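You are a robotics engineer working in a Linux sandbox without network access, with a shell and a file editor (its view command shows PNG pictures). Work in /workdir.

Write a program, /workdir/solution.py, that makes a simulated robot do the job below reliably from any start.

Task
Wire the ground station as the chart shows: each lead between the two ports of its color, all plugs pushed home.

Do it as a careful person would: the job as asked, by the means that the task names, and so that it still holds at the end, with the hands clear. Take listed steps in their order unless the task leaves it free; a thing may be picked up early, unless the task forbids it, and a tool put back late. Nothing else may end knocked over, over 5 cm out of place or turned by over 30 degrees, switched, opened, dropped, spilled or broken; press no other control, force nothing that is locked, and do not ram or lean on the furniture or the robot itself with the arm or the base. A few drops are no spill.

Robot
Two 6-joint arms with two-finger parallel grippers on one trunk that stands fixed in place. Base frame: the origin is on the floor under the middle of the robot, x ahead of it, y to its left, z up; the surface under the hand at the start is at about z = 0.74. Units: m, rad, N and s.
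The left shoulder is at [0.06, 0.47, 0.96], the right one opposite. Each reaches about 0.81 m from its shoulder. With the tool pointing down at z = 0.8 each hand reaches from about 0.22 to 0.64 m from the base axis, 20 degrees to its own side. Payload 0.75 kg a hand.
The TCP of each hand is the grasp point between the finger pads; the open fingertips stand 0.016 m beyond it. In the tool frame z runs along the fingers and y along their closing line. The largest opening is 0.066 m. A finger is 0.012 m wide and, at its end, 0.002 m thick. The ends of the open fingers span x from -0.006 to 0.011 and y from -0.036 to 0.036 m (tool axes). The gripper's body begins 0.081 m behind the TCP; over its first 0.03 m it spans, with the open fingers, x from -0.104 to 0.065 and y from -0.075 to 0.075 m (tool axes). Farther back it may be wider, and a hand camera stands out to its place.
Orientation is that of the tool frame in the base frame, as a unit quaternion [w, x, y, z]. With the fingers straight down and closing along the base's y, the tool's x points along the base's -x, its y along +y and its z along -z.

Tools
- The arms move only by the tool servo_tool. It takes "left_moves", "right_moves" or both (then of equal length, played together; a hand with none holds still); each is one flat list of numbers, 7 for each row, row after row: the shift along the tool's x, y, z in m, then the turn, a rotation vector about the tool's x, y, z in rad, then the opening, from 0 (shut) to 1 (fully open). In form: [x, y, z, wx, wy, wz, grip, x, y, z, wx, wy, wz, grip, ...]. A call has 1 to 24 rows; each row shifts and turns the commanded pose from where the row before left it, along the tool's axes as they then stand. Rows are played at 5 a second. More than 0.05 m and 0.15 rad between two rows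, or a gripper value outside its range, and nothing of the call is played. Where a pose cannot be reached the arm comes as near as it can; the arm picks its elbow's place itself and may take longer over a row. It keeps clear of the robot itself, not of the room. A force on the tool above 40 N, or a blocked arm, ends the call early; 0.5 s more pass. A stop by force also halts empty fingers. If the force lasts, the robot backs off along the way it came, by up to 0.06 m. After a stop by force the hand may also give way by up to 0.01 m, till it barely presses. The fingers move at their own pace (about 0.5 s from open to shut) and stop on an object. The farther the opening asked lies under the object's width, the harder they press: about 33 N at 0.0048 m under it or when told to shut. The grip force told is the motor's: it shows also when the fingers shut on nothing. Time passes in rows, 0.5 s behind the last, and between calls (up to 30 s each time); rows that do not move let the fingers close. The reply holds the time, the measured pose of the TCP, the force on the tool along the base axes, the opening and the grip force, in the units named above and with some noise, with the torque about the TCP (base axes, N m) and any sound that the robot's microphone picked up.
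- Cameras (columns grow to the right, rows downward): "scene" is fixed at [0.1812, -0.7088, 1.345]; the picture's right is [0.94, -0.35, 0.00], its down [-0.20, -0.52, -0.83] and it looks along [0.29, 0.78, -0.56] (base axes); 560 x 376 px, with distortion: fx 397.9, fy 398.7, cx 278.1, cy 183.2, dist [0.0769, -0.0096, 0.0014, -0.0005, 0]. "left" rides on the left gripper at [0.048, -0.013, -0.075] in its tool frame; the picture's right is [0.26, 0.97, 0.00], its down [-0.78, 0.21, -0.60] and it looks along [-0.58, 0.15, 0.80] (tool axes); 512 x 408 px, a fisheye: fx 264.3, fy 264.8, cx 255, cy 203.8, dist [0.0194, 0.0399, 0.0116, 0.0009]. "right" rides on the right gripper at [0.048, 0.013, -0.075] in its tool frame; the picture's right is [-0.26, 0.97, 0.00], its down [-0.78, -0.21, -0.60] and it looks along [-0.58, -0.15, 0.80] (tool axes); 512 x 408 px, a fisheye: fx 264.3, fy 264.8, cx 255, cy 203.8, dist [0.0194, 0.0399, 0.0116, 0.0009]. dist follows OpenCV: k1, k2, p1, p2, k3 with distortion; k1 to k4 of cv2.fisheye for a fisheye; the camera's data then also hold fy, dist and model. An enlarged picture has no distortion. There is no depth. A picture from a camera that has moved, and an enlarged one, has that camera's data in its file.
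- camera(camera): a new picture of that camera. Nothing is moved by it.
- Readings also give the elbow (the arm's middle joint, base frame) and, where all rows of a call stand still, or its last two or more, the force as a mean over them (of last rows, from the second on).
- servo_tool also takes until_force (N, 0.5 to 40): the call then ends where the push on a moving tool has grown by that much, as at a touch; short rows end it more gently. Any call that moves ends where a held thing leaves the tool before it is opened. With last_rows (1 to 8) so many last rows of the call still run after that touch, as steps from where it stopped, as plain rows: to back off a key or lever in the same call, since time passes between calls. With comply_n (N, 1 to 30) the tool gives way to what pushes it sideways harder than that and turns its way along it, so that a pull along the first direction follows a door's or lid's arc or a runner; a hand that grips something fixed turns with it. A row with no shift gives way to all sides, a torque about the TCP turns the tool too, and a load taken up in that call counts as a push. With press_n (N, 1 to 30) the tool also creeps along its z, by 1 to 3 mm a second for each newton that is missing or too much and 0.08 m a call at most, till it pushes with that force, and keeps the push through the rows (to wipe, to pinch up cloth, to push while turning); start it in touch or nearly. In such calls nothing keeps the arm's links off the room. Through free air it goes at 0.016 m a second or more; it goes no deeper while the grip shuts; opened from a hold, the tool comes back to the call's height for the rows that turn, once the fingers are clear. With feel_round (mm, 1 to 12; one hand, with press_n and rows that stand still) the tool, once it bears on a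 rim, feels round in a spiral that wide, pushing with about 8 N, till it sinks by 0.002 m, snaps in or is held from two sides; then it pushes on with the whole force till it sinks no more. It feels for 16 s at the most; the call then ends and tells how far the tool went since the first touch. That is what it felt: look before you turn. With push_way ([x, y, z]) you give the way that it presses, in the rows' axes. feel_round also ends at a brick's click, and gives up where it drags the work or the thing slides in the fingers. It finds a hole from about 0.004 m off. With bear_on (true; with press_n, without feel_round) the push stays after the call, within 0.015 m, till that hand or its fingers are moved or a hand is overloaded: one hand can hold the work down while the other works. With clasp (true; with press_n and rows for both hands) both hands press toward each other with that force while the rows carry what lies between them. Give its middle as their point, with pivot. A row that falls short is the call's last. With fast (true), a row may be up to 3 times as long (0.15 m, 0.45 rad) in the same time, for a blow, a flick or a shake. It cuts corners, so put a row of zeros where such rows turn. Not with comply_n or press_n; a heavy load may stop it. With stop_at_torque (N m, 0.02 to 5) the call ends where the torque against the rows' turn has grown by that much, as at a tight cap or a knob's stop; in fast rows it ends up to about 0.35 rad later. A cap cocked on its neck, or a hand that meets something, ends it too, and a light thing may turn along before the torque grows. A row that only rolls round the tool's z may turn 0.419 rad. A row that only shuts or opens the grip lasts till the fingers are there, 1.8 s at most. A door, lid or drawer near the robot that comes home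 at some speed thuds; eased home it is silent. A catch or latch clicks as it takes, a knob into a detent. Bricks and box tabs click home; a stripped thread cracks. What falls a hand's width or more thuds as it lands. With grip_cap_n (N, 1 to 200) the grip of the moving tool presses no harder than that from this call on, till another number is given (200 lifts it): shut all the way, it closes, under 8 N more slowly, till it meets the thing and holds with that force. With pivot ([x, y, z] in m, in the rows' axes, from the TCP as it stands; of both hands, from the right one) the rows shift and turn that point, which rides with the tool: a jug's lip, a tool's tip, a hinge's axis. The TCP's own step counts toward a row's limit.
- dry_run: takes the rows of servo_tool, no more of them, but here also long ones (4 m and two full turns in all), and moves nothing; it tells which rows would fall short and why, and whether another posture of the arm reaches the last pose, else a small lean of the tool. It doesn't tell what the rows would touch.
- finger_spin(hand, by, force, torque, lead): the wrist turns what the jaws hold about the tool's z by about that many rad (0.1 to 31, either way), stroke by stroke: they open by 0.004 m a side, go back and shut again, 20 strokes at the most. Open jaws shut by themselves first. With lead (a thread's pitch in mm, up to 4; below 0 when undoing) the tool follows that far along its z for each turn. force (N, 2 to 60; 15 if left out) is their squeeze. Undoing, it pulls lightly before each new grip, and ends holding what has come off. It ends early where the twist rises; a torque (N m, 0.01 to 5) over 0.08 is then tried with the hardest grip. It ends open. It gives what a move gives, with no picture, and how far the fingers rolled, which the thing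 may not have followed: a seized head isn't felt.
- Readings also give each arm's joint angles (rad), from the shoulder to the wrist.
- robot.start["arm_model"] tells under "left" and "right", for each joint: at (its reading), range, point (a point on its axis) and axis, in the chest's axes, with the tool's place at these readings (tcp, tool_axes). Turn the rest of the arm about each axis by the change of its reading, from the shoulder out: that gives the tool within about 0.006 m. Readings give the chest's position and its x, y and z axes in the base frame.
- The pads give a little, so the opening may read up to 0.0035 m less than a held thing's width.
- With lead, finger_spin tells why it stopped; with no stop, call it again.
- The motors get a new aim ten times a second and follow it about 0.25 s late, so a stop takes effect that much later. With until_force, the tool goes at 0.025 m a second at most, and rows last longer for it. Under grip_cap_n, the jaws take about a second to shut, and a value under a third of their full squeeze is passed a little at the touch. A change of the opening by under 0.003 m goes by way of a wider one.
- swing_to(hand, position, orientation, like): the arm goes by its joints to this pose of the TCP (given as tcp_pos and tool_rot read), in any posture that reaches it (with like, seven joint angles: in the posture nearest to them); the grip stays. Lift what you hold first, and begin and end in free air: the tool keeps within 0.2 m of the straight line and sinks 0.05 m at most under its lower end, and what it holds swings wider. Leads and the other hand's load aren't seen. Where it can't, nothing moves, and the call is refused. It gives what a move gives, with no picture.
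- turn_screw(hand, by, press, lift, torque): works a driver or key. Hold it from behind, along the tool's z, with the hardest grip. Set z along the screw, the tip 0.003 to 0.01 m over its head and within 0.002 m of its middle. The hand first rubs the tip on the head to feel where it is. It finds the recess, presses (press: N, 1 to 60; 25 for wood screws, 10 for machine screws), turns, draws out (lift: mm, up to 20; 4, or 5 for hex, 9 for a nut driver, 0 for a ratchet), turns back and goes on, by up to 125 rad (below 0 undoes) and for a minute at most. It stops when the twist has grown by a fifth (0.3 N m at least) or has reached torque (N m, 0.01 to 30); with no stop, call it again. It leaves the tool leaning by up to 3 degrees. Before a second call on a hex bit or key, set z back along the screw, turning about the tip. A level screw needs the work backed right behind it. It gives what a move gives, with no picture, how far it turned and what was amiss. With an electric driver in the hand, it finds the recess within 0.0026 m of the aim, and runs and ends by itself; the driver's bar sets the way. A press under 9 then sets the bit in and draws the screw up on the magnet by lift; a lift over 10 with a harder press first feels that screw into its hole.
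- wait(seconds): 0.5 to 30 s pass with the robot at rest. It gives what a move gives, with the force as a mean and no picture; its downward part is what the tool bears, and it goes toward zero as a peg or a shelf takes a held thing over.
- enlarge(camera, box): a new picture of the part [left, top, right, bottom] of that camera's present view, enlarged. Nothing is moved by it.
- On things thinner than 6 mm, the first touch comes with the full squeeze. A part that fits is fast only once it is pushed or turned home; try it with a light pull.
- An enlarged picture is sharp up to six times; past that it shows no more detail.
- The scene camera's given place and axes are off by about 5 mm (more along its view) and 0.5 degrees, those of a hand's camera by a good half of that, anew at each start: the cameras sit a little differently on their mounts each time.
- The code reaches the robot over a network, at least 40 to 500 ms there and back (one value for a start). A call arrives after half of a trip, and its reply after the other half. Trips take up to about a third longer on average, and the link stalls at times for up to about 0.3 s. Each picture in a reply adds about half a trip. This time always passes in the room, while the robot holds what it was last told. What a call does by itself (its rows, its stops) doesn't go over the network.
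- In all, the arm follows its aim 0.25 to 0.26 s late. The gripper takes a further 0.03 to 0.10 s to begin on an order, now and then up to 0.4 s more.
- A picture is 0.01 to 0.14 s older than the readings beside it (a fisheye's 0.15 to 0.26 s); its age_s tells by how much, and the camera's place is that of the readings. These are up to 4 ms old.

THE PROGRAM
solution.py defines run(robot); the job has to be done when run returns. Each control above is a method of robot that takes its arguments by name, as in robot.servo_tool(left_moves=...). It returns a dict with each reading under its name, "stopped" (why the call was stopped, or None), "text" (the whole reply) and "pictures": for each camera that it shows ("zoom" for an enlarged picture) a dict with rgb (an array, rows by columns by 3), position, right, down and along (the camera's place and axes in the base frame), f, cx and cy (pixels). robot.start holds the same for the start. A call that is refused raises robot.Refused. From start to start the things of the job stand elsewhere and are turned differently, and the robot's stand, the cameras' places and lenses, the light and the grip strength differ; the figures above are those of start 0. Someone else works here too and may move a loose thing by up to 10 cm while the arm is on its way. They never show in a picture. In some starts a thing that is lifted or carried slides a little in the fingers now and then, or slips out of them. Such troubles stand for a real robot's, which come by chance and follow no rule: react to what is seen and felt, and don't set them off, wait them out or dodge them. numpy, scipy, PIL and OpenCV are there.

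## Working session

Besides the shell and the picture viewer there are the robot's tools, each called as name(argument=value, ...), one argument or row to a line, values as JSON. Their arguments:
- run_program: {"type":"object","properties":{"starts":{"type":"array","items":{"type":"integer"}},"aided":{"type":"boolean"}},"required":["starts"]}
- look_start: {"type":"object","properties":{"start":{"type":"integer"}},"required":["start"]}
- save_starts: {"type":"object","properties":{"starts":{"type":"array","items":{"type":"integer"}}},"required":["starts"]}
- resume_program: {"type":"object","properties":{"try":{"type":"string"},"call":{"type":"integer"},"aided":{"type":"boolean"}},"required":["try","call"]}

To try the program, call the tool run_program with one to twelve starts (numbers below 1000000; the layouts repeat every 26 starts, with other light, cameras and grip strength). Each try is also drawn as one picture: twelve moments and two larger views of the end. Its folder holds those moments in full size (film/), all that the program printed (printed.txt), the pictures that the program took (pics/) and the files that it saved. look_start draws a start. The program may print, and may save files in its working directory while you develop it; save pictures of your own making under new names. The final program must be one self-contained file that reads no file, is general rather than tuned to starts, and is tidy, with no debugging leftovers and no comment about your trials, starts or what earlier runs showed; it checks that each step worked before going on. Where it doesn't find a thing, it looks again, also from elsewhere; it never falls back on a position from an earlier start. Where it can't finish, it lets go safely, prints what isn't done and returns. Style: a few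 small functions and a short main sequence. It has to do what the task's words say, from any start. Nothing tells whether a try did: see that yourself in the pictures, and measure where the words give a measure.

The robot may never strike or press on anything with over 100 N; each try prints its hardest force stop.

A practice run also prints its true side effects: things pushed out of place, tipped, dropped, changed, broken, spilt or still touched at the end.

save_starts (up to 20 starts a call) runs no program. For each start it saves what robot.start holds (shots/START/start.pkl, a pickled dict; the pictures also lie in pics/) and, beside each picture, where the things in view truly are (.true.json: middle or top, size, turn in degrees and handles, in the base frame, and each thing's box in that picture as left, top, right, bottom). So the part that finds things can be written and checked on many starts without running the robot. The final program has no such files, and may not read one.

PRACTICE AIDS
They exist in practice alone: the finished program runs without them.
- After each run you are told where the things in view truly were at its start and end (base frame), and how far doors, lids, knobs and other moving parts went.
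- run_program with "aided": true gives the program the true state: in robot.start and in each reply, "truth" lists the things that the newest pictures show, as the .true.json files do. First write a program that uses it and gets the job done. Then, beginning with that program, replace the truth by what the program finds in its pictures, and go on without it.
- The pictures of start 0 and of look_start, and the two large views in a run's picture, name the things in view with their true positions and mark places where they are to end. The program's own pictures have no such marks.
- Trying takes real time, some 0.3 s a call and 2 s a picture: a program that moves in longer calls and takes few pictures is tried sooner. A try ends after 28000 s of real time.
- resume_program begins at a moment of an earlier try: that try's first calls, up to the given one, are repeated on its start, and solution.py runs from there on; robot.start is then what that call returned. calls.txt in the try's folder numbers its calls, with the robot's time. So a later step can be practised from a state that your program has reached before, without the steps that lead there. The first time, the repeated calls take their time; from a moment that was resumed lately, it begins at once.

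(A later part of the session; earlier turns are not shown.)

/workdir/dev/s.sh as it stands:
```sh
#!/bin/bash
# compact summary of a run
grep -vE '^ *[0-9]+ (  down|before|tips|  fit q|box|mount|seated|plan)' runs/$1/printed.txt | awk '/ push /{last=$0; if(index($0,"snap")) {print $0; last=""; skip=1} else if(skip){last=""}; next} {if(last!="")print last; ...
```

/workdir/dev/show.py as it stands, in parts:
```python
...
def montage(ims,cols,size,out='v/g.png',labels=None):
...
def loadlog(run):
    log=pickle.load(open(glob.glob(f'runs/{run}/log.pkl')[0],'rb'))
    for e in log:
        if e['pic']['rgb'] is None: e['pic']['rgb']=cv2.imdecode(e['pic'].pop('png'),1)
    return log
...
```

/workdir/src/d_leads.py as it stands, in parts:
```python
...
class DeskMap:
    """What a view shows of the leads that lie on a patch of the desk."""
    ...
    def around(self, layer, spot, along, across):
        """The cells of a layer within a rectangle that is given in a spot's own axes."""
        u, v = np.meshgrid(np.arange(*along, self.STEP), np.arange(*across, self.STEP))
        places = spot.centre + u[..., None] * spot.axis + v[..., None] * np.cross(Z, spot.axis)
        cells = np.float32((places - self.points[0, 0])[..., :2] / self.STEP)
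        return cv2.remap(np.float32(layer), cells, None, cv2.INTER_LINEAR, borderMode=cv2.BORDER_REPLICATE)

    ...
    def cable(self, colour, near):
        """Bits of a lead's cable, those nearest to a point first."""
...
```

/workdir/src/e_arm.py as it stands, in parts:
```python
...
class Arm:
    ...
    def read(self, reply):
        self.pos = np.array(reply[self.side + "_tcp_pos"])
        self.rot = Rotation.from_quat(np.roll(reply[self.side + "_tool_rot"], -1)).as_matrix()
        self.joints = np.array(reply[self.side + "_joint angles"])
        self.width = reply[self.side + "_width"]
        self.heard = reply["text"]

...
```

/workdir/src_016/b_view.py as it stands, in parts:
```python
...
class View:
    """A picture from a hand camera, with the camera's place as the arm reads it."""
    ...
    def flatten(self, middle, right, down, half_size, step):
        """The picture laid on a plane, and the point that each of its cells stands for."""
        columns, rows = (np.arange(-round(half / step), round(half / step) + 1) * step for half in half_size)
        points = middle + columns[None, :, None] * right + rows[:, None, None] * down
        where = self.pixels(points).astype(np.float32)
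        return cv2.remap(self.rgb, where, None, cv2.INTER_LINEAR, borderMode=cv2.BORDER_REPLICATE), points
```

```bash
cd /workdir && ls runs/017_start18; dev/s.sh 017_start18 | grep -v ' line ' | cut -c1-220 | head -230
```

```text
calls.txt
film
film.png
log.pkl
pics
printed.txt
solution.py
 101 handle colour=red at=[0.489 0.218 0.747] port=RECEIVERDC arm=left awkward=False crowded=False
 122  shut at=[-0.2 -1.2 0.9] slant=-39.99 w=10.80
the red plug sits badly in the fingers
 155 handle colour=red at=[0.431 0.224 0.747] port=RECEIVERDC arm=left awkward=False crowded=False
 174  shut at=[0.6 -2.1 0.7] slant=-0.00 w=10.80
 195 push err=[11.8 -0.5 -0.1] lead=5.50 F[-13.2 6.3 7.1] w10.8 snap true [0.517, 0.17, 0.78] 86.0 89
 229 handle colour=blue at=[0.465 0.115 0.746] port=POWERB arm=left awkward=False crowded=False
 251  shut at=[-0.5 -1.6 0.5] slant=-20.00 w=10.80
 277 push err=[8.5 -4.0 -6.4] lead=18.90 F[-19.5 16.7 6.9] w11.0  true [0.514, -0.047, 0.775] 108.0 103
 303 push err=[10.4 -4.3 -8.1] lead=19.30 F[-21.1 18.6 4.5] w11.0  true [0.514, -0.047, 0.775] 111.0 105
the blue plug sits badly in the fingers
 342 handle colour=blue at=[0.433 -0.034 0.746] port=POWERB arm=right awkward=False crowded=False
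 367  shut at=[-0.6 4.3 1.3] slant=0.00 w=11.50
 399 push err=[10.8 2.1 -8.9] lead=19.40 F[-21.5 -16.7 7.4] w11.5  true [0.514, -0.043, 0.774] 109.0 107
 429 push err=[13.7 1.9 -7.8] lead=19.20 F[-21.9 -15.8 6.8] w10.8  true [0.515, -0.043, 0.776] 135.0 103
 455 push err=[11.8 2.1 -7.0] lead=18.50 F[-20.0 -13.1 5.8] w10.8  true [0.513, -0.043, 0.775] 141.0 103
 464   fit failed q=0.45
the blue plug is not in the fingers
 494 handle colour=blue at=[0.442 -0.035 0.746] port=POWERB arm=right awkward=True crowded=False
 494 tug arm=left at=[0.401 -0.014 0.746] angles=[-23.1 0.0 30.0] end=[0.380 0.040 0.746]
 513  shut at=[2.3 -2.1 -0.9] slant=0.00 w=2.90
 515 dragged w=2.90
 545 handle colour=blue at=[0.420 0.036 0.746] port=POWERB arm=left awkward=False crowded=False
the left arm did not get through: stopped in row 1 (left hand): the force on the tool passed its limit at 40 N (the readings are from after 
 594 handle colour=yellow at=[0.439 -0.245 0.747] port=RECORDERIN arm=right awkward=False crowded=False
 613  shut at=[-2.3 5.5 1.9] slant=-0.00 w=10.80
 643 push err=[6.3 0.1 -7.3] lead=18.80 F[-19.4 -9.3 4.2] w11.0  true [0.507, -0.139, 0.775] -69.0 100
the yellow plug sits badly in the fingers
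 678 handle colour=yellow at=[0.430 -0.127 0.747] port=RECORDERIN arm=right awkward=False crowded=False
 694  shut at=[0.3 3.7 2.1] slant=-0.00 w=10.80
 723 push err=[15.5 -0.3 -0.3] lead=5.40 F[-10.8 -7.8 6.8] w10.8 snap true [0.518, -0.139, 0.78] -92.0 89
 757 handle colour=blue at=[0.422 0.038 0.746] port=POWERB arm=left awkward=False crowded=False
 778  shut at=[1.8 -0.6 0.5] slant=0.00 w=11.30
 804 push err=[8.0 -3.4 -6.2] lead=19.40 F[-19.4 13.0 4.7] w10.8  true [0.513, -0.047, 0.775] 96.0 105
 830 push err=[10.0 -3.8 -7.3] lead=19.70 F[-20.4 17.9 4.5] w10.8  true [0.514, -0.047, 0.775] 96.0 105
 844   fit failed q=0.44
the blue plug is not in the fingers
 874 handle colour=blue at=[0.426 -0.034 0.746] port=POWERB arm=right awkward=True crowded=False
 874 tug arm=left at=[0.363 -0.004 0.746] angles=[-16.9 0.0 30.0] end=[0.300 -0.000 0.746]
 894  shut at=[3.0 -0.2 -1.0] slant=-0.00 w=2.40
 896 dragged w=2.20
 926 handle colour=blue at=[0.354 -0.340 0.746] port=MONITORDC arm=right awkward=False crowded=False
 947  shut at=[-0.6 2.8 1.7] slant=0.00 w=10.80
 970 push err=[12.4 1.1 0.3] lead=9.70 F[-25.7 -7.9 15.2] w10.8 snap true [0.517, -0.31, 0.78] -91.0 89
1004 handle colour=red at=[0.377 -0.178 0.746] port=POWERA arm=right awkward=True crowded=True
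1004 tug arm=left at=[0.352 -0.139 0.746] angles=[-60.6 0.0 30.0] end=[0.340 -0.080 0.746]
1025  shut at=[3.0 0.2 -1.5] slant=-0.00 w=2.90
1027 dragged w=2.90
1057 handle colour=red at=[0.375 -0.110 0.747] port=POWERA arm=right awkward=True crowded=True
1057 tug arm=left at=[0.319 0.107 0.746] angles=[43.7 0.0 30.0] end=[0.380 0.200 0.747]
1079  shut at=[-0.6 -2.8 -0.9] slant=-0.00 w=2.40
1081 dragged w=2.40
1111 handle colour=blue at=[0.494 -0.240 0.746] port=POWERB arm=right awkward=False crowded=False
the blue lead did not lie to hand where it had been seen
1142 handle colour=red at=[0.361 -0.081 0.746] port=POWERA arm=right awkward=False crowded=True
1164  shut at=[-0.6 1.1 3.3] slant=-0.00 w=10.80
1191 push err=[11.1 0.4 -0.4] lead=7.30 F[-10.9 -10.4 5.2] w10.8 snap true [0.517, 0.015, 0.78] -87.0 90
1225 handle colour=blue at=[0.494 -0.241 0.746] port=POWERB arm=right awkward=False crowded=False
the blue lead did not lie to hand where it had been seen
1256 handle colour=blue at=[0.494 -0.242 0.746] port=POWERB arm=right awkward=True crowded=False
1256 tug arm=right at=[0.432 -0.182 0.746] angles=[-32.7 0.0 30.0] end=[0.340 -0.120 0.746]
1278  shut at=[-0.9 3.5 -3.3] slant=-0.00 w=2.20
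1280 dragged w=2.20
1310 resync off=[3.4 8.2 6.1]
1310 handle colour=yellow at=[0.313 0.220 0.747] port=RECEIVERAV arm=left awkward=False crowded=False
1330  shut at=[-2.3 -0.9 1.1] slant=0.00 w=10.80
1353 push err=[2.7 -3.6 -1.0] lead=10.40 F[-13.4 5.5 5.2] w10.8  true [0.505, 0.107, 0.78] 87.0 89
1371 push err=[15.2 -0.6 -1.1] lead=5.20 F[-8.8 4.4 3.2] w10.8 snap true [0.518, 0.11, 0.78] 92.0 91
1405 handle colour=green at=[0.228 0.130 0.746] port=RECORDEROUT arm=right awkward=False crowded=False
1411   fit failed q=0.45
from close by, the green plug did not lie to hand
1439 handle colour=green at=[0.228 0.130 0.746] port=RECORDEROUT arm=right awkward=False crowded=False
1445   fit failed q=0.49
from close by, the green plug did not lie to hand
1473 handle colour=green at=[0.228 0.130 0.746] port=RECORDEROUT arm=right awkward=True crowded=False
1473 tug arm=left at=[0.229 0.074 0.746] angles=[-103.6 0.0 30.0] end=[0.300 0.040 0.746]
the left arm did not get through: out of reach
1511 handle colour=green at=[0.228 0.130 0.746] port=RECORDEROUT arm=right awkward=False crowded=False
1517   fit failed q=0.44
from close by, the green plug did not lie to hand
1545 handle colour=green at=[0.224 -0.342 0.746] port=MONITORAV arm=right awkward=False crowded=False
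the right arm did not get through: out of reach
1580 handle colour=green at=[0.223 -0.342 0.746] port=MONITORAV arm=right awkward=False crowded=False
the right arm did not get through: out of reach
1612 handle colour=green at=[0.224 -0.342 0.746] port=MONITORAV arm=right awkward=True crowded=False
1612 tug arm=right at=[0.227 -0.296 0.746] angles=[-86.3 0.0 30.0] end=[0.260 -0.200 0.746]
the right arm did not get through: out of reach
1644 handle colour=green at=[0.223 -0.342 0.746] port=MONITORAV arm=right awkward=False crowded=False
the right arm did not get through: out of reach
1676 handle colour=green at=[0.228 0.130 0.746] port=RECORDEROUT arm=right awkward=True crowded=False
1676 tug arm=left at=[0.231 0.054 0.746] angles=[-95.8 0.0 30.0] end=[0.260 -0.000 0.746]
the left arm did not get through: out of reach
1714 handle colour=blue at=[0.423 -0.168 0.746] port=POWERB arm=right awkward=False crowded=False
1737  shut at=[-0.2 4.9 1.3] slant=-0.00 w=10.80
1762 push err=[10.2 0.3 -1.1] lead=4.90 F[-10.5 -8.4 6.5] w10.8 snap true [0.515, -0.045, 0.779] -79.0 92
1796 handle colour=green at=[0.223 -0.342 0.746] port=MONITORAV arm=right awkward=True crowded=False
1796 tug arm=right at=[0.224 -0.275 0.746] angles=[-83.0 0.0 30.0] end=[0.260 -0.200 0.746]
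the right arm did not get through: out of reach
1828 handle colour=green at=[0.227 0.130 0.746] port=RECORDEROUT arm=right awkward=False crowded=False
1834   fit failed q=0.40
from close by, the green plug did not lie to hand
1862 handle colour=green at=[0.223 -0.341 0.746] port=MONITORAV arm=right awkward=False crowded=False
the right arm did not get through: out of reach
1894 handle colour=green at=[0.228 0.130 0.746] port=RECORDEROUT arm=right awkward=True crowded=False
1894 tug arm=left at=[0.232 0.035 0.746] angles=[-98.4 0.0 30.0] end=[0.300 -0.000 0.746]
the left arm did not get through: out of reach
1932 handle colour=green at=[0.223 -0.341 0.746] port=MONITORAV arm=right awkward=True crowded=False
1932 tug arm=right at=[0.223 -0.254 0.746] angles=[-90.1 0.0 30.0] end=[0.260 -0.200 0.746]
the right arm did not get through: out of reach
1964 handle colour=green at=[0.228 0.130 0.746] port=RECORDEROUT arm=right awkward=False crowded=False
1970   fit failed q=0.42
from close by, the green plug did not lie to hand
1998 handle colour=green at=[0.223 -0.342 0.746] port=MONITORAV arm=right awkward=False crowded=False
the right arm did not get through: out of reach
2030 handle colour=green at=[0.228 0.130 0.746] port=RECORDEROUT arm=right awkward=True crowded=False
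2030 tug arm=left at=[0.229 0.075 0.746] angles=[-103.4 0.0 30.0] end=[0.300 0.040 0.746]
the left arm did not get through: out of reach
Not plugged in: RECORDER OUT, MONITOR AV
```

```bash
cd /workdir && cat dev/l.py dev/show.py dev/r2.py; cat > dev/tr.py <<'E'
exec(open('dev/l.py').read())
import sys
run,colour,lo,hi=sys.argv[1],sys.argv[2],int(sys.argv[3]),int(sys.argv[4])
last=None
for e in loadlog(run):
    if lo<=e['call']<=hi:
        t=[(tuple(t['centre']),t['yaw'],t['tilt']) for t in e['truth'] or [] if t['name']==colour+' plug']
        print(e['call'],e['tag'],e['side'],e['pos'],t)
E
python3 dev/tr.py 017_start18 blue 960 1120
```

```text
import sys,pickle,time; sys.path.insert(0,'dev')
import glob
exec(''.join(open(f).read() for f in sorted(glob.glob('src/[a-y]_*.py'))))
from show import montage,loadlog
np.set_printoptions(precision=3,suppress=True,linewidth=200)
def NOTE(*a,**k): pass
import sys,pickle,cv2,numpy as np,glob
def montage(ims,cols,size,out='v/g.png',labels=None):
    tiles=[]; H=max(int(size*im.shape[0]/im.shape[1]) for im in ims); H=min(H,int(size*1.6))
    for i,im in enumerate(ims):
        if im.ndim==2: im=np.dstack([im]*3)
        im=np.clip(im,0,255).astype(np.uint8); s=min(size/im.shape[1],H/im.shape[0]); im=cv2.resize(im,None,fx=s,fy=s,interpolation=cv2.INTER_AREA if s<1 else cv2.INTER_CUBIC)
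        c=np.zeros((H,size,3),np.uint8); c[:im.shape[0],:im.shape[1]]=im[:H,:size]
        if labels: cv2.putText(c,str(labels[i]),(4,15),0,0.5,(255,0,255),2)
        tiles.append(c)
    while len(tiles)%cols: tiles.append(tiles[0]*0)
    cv2.imwrite(out,np.vstack([np.hstack(tiles[i:i+cols]) for i in range(0,len(tiles),cols)])[:,:,::-1])
def loadlog(run):
    log=pickle.load(open(glob.glob(f'runs/{run}/log.pkl')[0],'rb'))
    for e in log:
        if e['pic']['rgb'] is None: e['pic']['rgb']=cv2.imdecode(e['pic'].pop('png'),1)
    return log
if __name__=='__main__':
    # show.py cols size run lo hi [tags]
    cols,size,run,lo,hi=int(sys.argv[1]),int(sys.argv[2]),sys.argv[3],int(sys.argv[4]),int(sys.argv[5]); ims=[]; labels=[]
    for e in loadlog(run):
        if lo<=e['call']<=hi and (len(sys.argv)<7 or any(t in e['tag'] for t in sys.argv[6].split(','))): ims.append(e['pic']['rgb'][::-1,::-1]); labels.append(f"{e['call']} {e['side'][0]} {e['tag']}")
    montage(ims,cols,size,'v/g.png',labels)
exec(open('dev/l.py').read())
ims=[]
for e in loadlog(sys.argv[1]):
    if e['tag']=='loose_plugs' and int(sys.argv[2])<=e['call']<=int(sys.argv[3]):
        v=View(e['pic'],e['balance'],e['shift']); d=DeskMap(v,np.array([0.36,e['pos'][1]]),(0.21,0.24))
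        rgb,_=v.flatten(np.r_[0.36,e['pos'][1],DESK+BODY_RADIUS],X,Y,(0.21,0.24),0.001); im=(rgb*255).clip(0,255).astype(np.uint8).copy()
        for c in TINT:
            for p in d.plugs(c):
                print(e['call'],c,p.centre,p.axis,round(d.rear_score(p),2),distance(p.centre[:2],v.place[:2]).round(3))
                cv2.circle(im,tuple(int(q) for q in ((p.centre-d.points[0,0])[:2]/0.001)),22,(255,0,255),1)
        ims.append(im[::-1])
montage(ims,3,560)
976 is_seated right [ 0.491 -0.297  0.816] [((0.395, 0.006, 0.746), 98.0, 90), ((0.517, -0.31, 0.78), -92.0, 89)]
983 look_over left [0.289 0.159 0.972] [((0.395, 0.006, 0.746), 98.0, 90), ((0.517, -0.31, 0.78), -92.0, 89)]
986 look_over left [0.349 0.173 0.967] [((0.395, 0.006, 0.746), 98.0, 90), ((0.517, -0.31, 0.78), -92.0, 89)]
989 look_over left [ 0.313 -0.012  0.973] [((0.395, 0.006, 0.746), 98.0, 90), ((0.517, -0.31, 0.78), -92.0, 89)]
995 look_over right [ 0.292 -0.34   0.974] [((0.395, 0.006, 0.746), 98.0, 90), ((0.517, -0.31, 0.78), -92.0, 89)]
998 look_over right [ 0.352 -0.362  0.975] [((0.395, 0.006, 0.746), 98.0, 90), ((0.517, -0.31, 0.78), -92.0, 89)]
1001 look_over right [ 0.31  -0.175  0.971] [((0.395, 0.006, 0.746), 98.0, 90), ((0.517, -0.31, 0.78), -92.0, 89)]
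1007 hover left [ 0.326 -0.082  0.848] [((0.395, 0.006, 0.746), 98.0, 90), ((0.517, -0.31, 0.78), -92.0, 89)]
1010 tug left [ 0.347 -0.129  0.792] [((0.395, 0.006, 0.746), 98.0, 90), ((0.517, -0.31, 0.78), -92.0, 89)]
1013 tug left [ 0.347 -0.129  0.78 ] [((0.395, 0.006, 0.746), 98.0, 90), ((0.517, -0.31, 0.78), -92.0, 89)]
1036 look_over left [0.291 0.161 0.972] [((0.399, 0.013, 0.746), 64.0, 90), ((0.512, -0.25, 0.746), -108.0, 90)]
1039 look_over left [0.35  0.175 0.969] [((0.399, 0.013, 0.746), 64.0, 90), ((0.512, -0.25, 0.746), -108.0, 90)]
1042 look_over left [ 0.312 -0.012  0.973] [((0.399, 0.013, 0.746), 64.0, 90), ((0.512, -0.25, 0.746), -108.0, 90)]
1048 look_over right [ 0.291 -0.34   0.973] [((0.399, 0.013, 0.746), 64.0, 90), ((0.512, -0.25, 0.746), -108.0, 90)]
1051 look_over right [ 0.351 -0.359  0.975] [((0.399, 0.013, 0.746), 64.0, 90), ((0.512, -0.25, 0.746), -108.0, 90)]
1054 look_over right [ 0.311 -0.174  0.972] [((0.399, 0.013, 0.746), 64.0, 90), ((0.512, -0.25, 0.746), -108.0, 90)]
1060 hover left [0.279 0.073 0.85 ] [((0.399, 0.013, 0.746), 64.0, 90), ((0.512, -0.25, 0.746), -108.0, 90)]
1063 tug left [0.315 0.101 0.797] [((0.399, 0.013, 0.746), 64.0, 90), ((0.512, -0.25, 0.746), -108.0, 90)]
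1066 tug left [0.314 0.103 0.781] [((0.399, 0.013, 0.746), 64.0, 90), ((0.512, -0.25, 0.746), -108.0, 90)]
1090 look_over left [0.288 0.161 0.974] [((0.399, 0.013, 0.746), 64.0, 90), ((0.512, -0.25, 0.746), -108.0, 90)]
1093 look_over left [0.348 0.174 0.969] [((0.399, 0.013, 0.746), 64.0, 90), ((0.512, -0.25, 0.746), -108.0, 90)]
1096 look_over left [ 0.311 -0.012  0.975] [((0.399, 0.013, 0.746), 64.0, 90), ((0.512, -0.25, 0.746), -108.0, 90)]
1102 look_over right [ 0.292 -0.338  0.972] [((0.399, 0.013, 0.746), 64.0, 90), ((0.512, -0.25, 0.746), -108.0, 90)]
1105 look_over right [ 0.353 -0.36   0.975] [((0.399, 0.013, 0.746), 64.0, 90), ((0.512, -0.25, 0.746), -108.0, 90)]
1108 look_over right [ 0.313 -0.173  0.972] [((0.399, 0.013, 0.746), 64.0, 90), ((0.512, -0.25, 0.746), -108.0, 90)]
1114 hover right [ 0.446 -0.21   0.846] [((0.399, 0.013, 0.746), 64.0, 90), ((0.512, -0.25, 0.746), -108.0, 90)]
```

```bash
cd /workdir && python3 dev/show.py 3 512 017_start18 983 1054; sed -n '1010,1032p' runs/017_start18/calls.txt | cut -c1-400; grep -nE '^10[0-3][0-9] ' runs/017_start18/printed.txt | cut -c1-200
```

```text
1010 930.5 s camera
1011 931.3 s servo_tool
1012 932.1 s servo_tool
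1013 932.1 s camera
1014 933.2 s servo_tool
1015 934.0 s servo_tool
1016 934.7 s servo_tool
1017 935.7 s servo_tool
1018 936.5 s servo_tool
1019 937.2 s servo_tool
1020 938.0 s servo_tool
1021 938.7 s servo_tool
1022 939.5 s servo_tool
1023 940.2 s servo_tool
1024 941.2 s servo_tool
1025 942.0 s servo_tool
1026 943.1 s servo_tool
1027 944.5 s servo_tool
1028 945.2 s servo_tool
1029 946.4 s servo_tool
1030 947.4 s servo_tool
1031 948.5 s servo_tool
1032 949.5 s servo_tool
342:1004 handle colour=red at=[0.377 -0.178 0.746] port=POWERA arm=right awkward=True crowded=True
343:1004 plan cost=0.11 n=782
344:1004 tug arm=left at=[0.352 -0.139 0.746] angles=[-60.6 0.0 30.0] end=[0.340 -0.080 0.746]
345:1018   down at=[1.4 0.8 5.8] turn=[-0.3 -0.0 0.3] F=[-1.2 1.8 1.5]
346:1019   down at=[0.6 0.8 2.3] turn=[-0.0 -0.0 0.3] F=[-2.0 3.0 1.1]
347:1020   down at=[0.2 0.7 -1.3] turn=[0.2 0.1 0.4] F=[-1.4 4.5 1.1]
348:1021   down at=[0.8 1.1 -1.5] turn=[0.0 0.1 0.3] F=[-2.6 5.6 2.4]
349:1022   down at=[1.2 1.1 -1.5] turn=[-0.1 0.0 0.3] F=[-2.7 6.1 4.4]
350:1023   down at=[2.5 0.8 -1.4] turn=[-0.3 -0.1 0.3] F=[-3.6 7.4 6.3]
351:1025  shut at=[3.0 0.2 -1.5] slant=-0.00 w=2.90
352:1027 dragged w=2.90
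```

View /workdir/v/g.png

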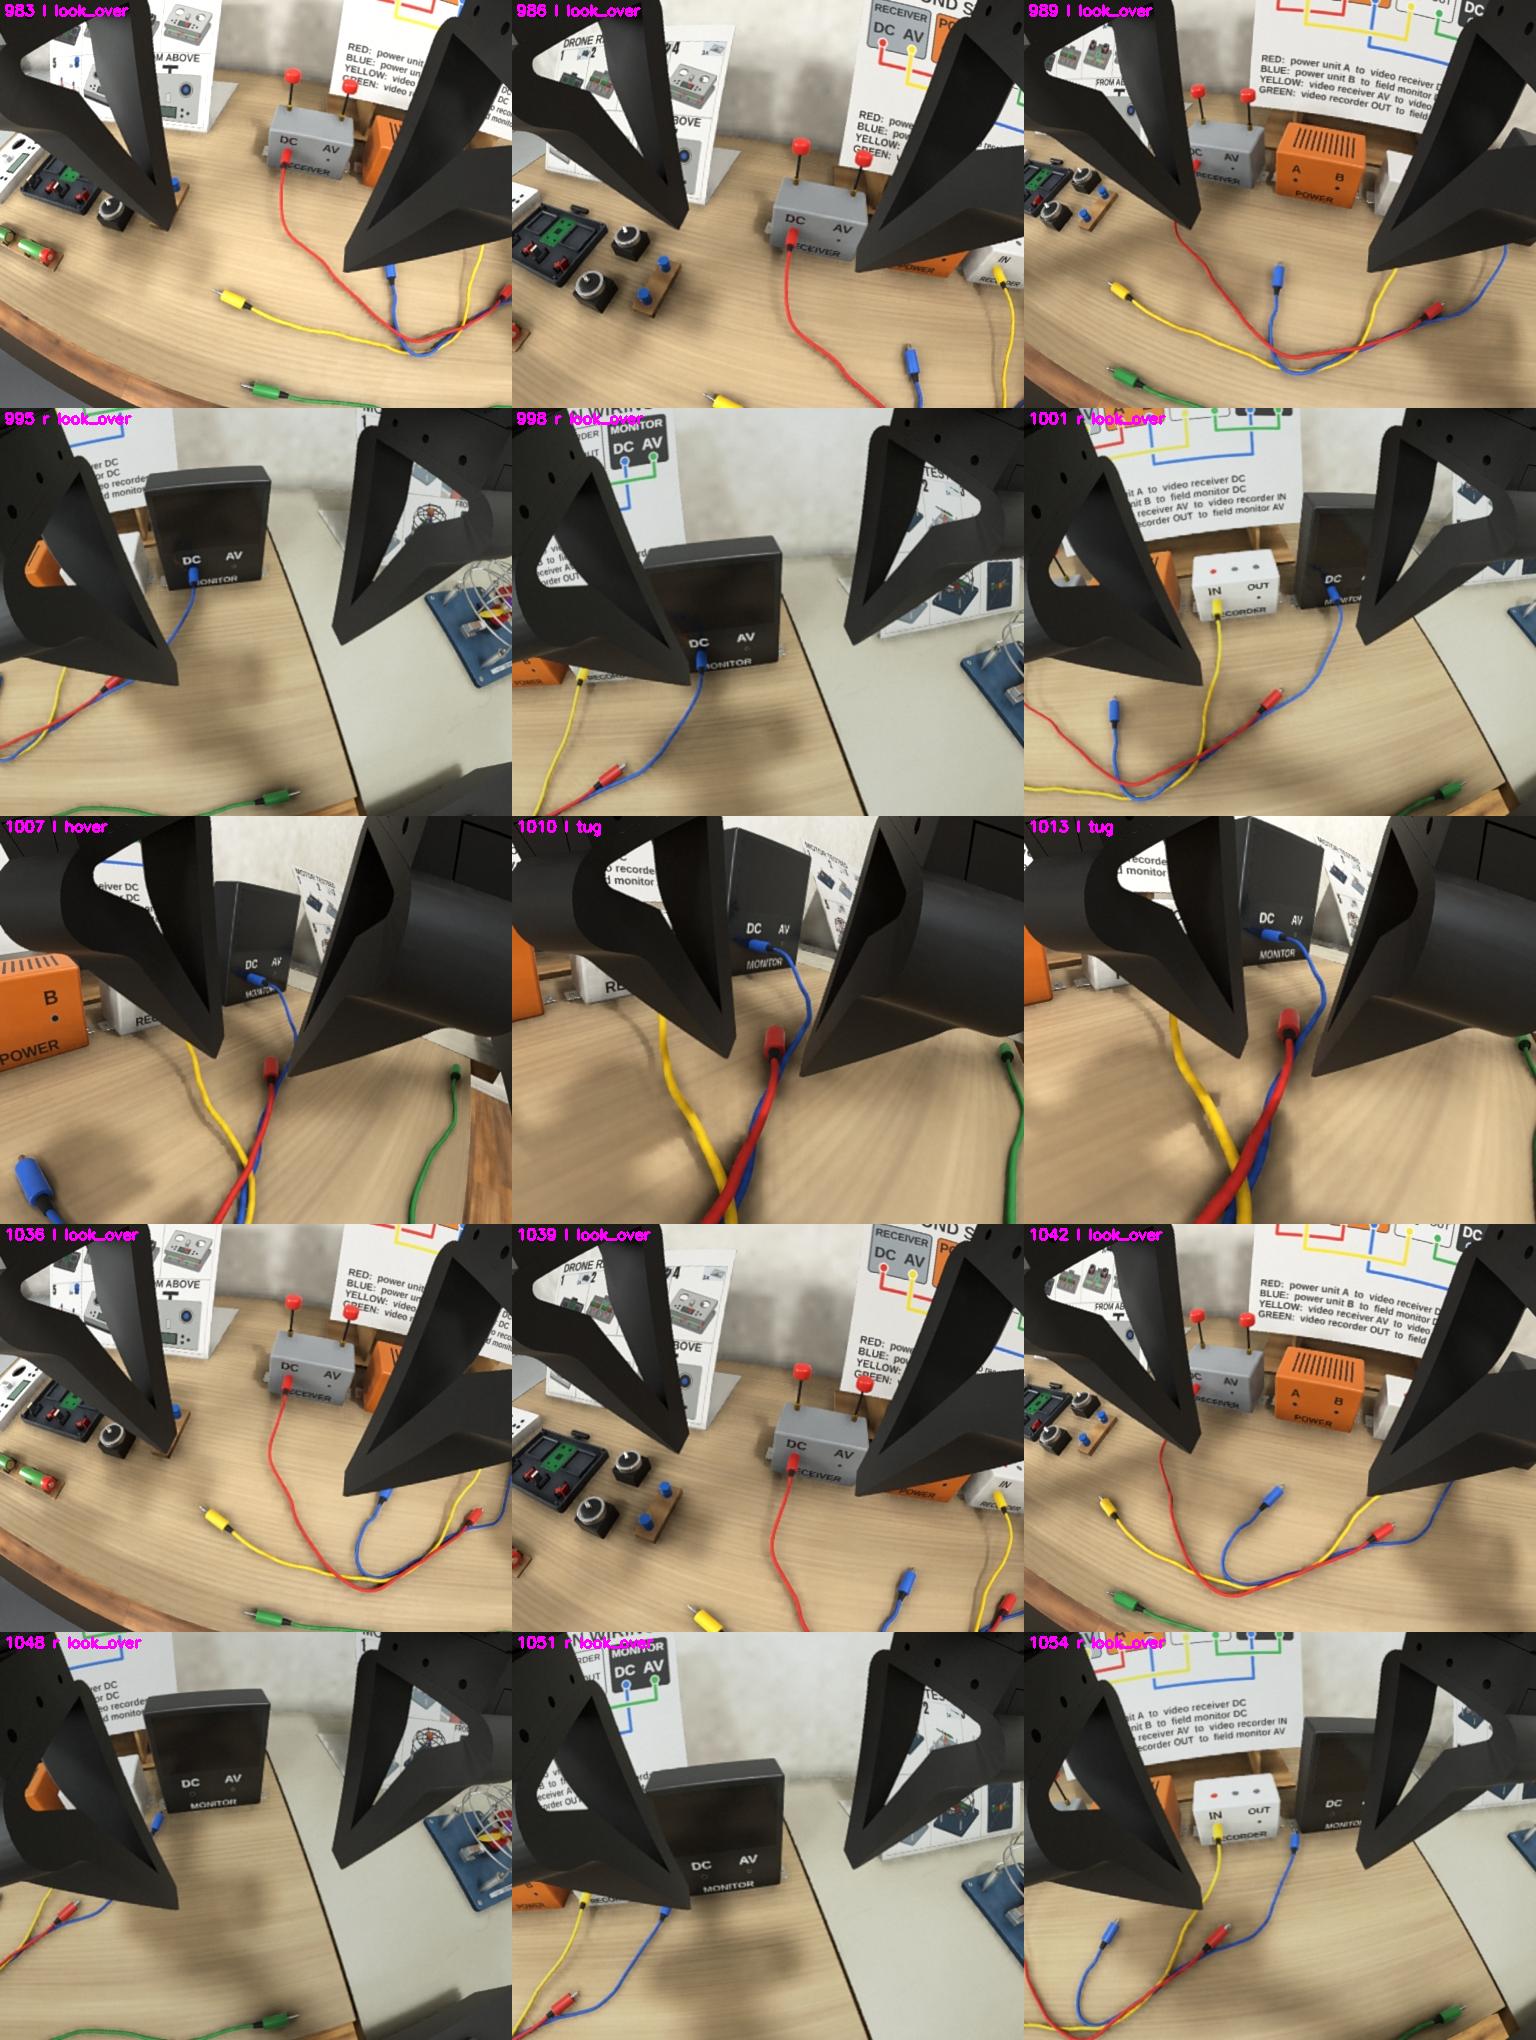

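```bash
cd /workdir && cat > dev/r6.py <<'E'
exec(open('dev/l.py').read())
ims=[];lab=[]
for e in loadlog('017_start18'):
    if 983<=e['call']<=1013:
        v=View(e['pic'],e['balance'],e['shift']); c=np.array([0.352,-0.139,0.7465]); d=DeskMap(v,c,(0.1,0.1))
        rgb,_=v.flatten(c,X,Y,(0.1,0.1),0.001); im=(rgb*255).clip(0,255).astype(np.uint8).copy()
        m=im.copy(); m[d.others['red']>0]=(255,0,255)
        b=next(d.cable('red',c),None)
        if b: print(e['call'],b.centre,b.axis,[d.around(d.others['red'],b,a,(-0.02,0.02)).sum() for a in ((-0.016,0.012),(-0.025,0.025),(-0.035,0.035))]); cv2.circle(m,tuple(int(q) for q in ((b.centre-d.points[0,0])[:2]/0.001)),14,(0,255,255),1)
        ims+=[im[::-1],m[::-1]]; lab+=[e['call']]*2
montage(ims,6,260,labels=lab)
E
python3 dev/r6.py; head -c 3000 runs/019_start8/printed.txt
```

```text
983 [ 0.355 -0.138  0.746] [-0.493  0.87  -0.   ] [np.float32(0.0), np.float32(20.70996), np.float32(110.01367)]
989 [ 0.352 -0.139  0.746] [-0.488  0.873 -0.   ] [np.float32(0.0), np.float32(13.249023), np.float32(93.68457)]
995 [ 0.372 -0.129  0.746] [-0.441  0.898 -0.   ] [np.float32(0.0), np.float32(15.469727), np.float32(61.749023)]
998 [ 0.374 -0.122  0.746] [-0.453  0.891 -0.   ] [np.float32(0.064453125), np.float32(21.13086), np.float32(73.924805)]
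1001 [ 0.351 -0.139  0.746] [ 0.444 -0.896  0.   ] [np.float32(0.0), np.float32(19.796875), np.float32(51.913086)]
1007 [ 0.352 -0.139  0.746] [-0.493  0.87   0.   ] [np.float32(9.163086), np.float32(19.011719), np.float32(94.03223)]
1010 [ 0.352 -0.14   0.746] [-0.492  0.87   0.   ] [np.float32(16.072266), np.float32(22.15625), np.float32(107.461914)]
1013 [ 0.351 -0.14   0.746] [-0.495  0.869  0.   ] [np.float32(15.737305), np.float32(22.082031), np.float32(111.26758)]
-0.3 20 110 BBBBB True -0.067 2 -0.067
-0.3 20 120 BBBB. True -0.06 2 -0.06
-0.3 20 130 BBBB. True -0.061 4 -0.052
-0.3 20 140 BBB.. True -0.064 4 -0.041
-0.3 20 150 BB... True -0.066 4 -0.03
-0.3 20 165 B.... True -0.064 4 -0.011
-0.3 30 110 BBBBB True -0.062 2 -0.062
-0.3 30 120 BBBB. True -0.052 2 -0.052
-0.3 30 130 BBB.. True -0.044 4 -0.041
-0.3 30 140 BB... True -0.045 4 -0.028
-0.3 30 150 B.... True -0.044 4 -0.015
-0.3 30 165 ..... True -0.04 4 -0.01
-0.3 40 110 BBBBB True -0.056 2 -0.056
-0.3 40 120 BBB.. True -0.044 2 -0.044
-0.3 40 130 BB... True -0.031 2 -0.031
-0.3 40 140 B.... True -0.024 4 -0.016
-0.3 40 150 ..... True -0.021 4 -0.013
-0.3 40 165 ..... True -0.014 4 -0.01
-0.3 48 110 BBBB. False -0.052 2 -0.052
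-0.3 48 120 BBB.. True -0.038 2 -0.038
-0.3 48 130 BB... True -0.023 2 -0.023
-0.3 48 140 B.... True -0.014 0 -0.014
-0.3 48 150 ..... True -0.012 0 -0.012
-0.3 48 165 ..... True -0.009 0 -0.009
-0.1 20 110 BBBBB True -0.067 2 -0.067
-0.1 20 120 BBBB. True -0.06 2 -0.06
-0.1 20 130 BBBB. True -0.061 4 -0.052
-0.1 20 140 BBB.. True -0.064 4 -0.041
-0.1 20 150 BB... True -0.066 4 -0.03
-0.1 20 165 B.... True -0.064 4 -0.011
-0.1 30 110 BBBBB True -0.062 2 -0.062
-0.1 30 120 BBBB. True -0.052 2 -0.052
-0.1 30 130 BBB.. True -0.044 4 -0.041
-0.1 30 140 BB... True -0.045 4 -0.028
-0.1 30 150 B.... True -0.044 4 -0.015
-0.1 30 165 ..... True -0.04 4 -0.01
-0.1 40 110 BBBBB True -0.056 2 -0.056
-0.1 40 120 BBB.. True -0.044 2 -0.044
-0.1 40 130 BB... True -0.031 2 -0.031
-0.1 40 140 B.... True -0.024 4 -0.016
-0.1 40 150 ..... True -0.021 4 -0.013
-0.1 40 165 ..... True -0.014 4 -0.01
-0.1 48 110 BBBB. True -0.052 2 -0.052
-0.1 48 120 BBB.. True -0.038 2 -0.038
-0.1 48 130 BB... True -0.023 2 -0.023
-0.1 48 140 B.... True -0.014 0 -0.014
-0.1 48 150 ..... True -0.012 0 -0.012
-0.1 48 165 ..... True -0.009 0 -0.009
```

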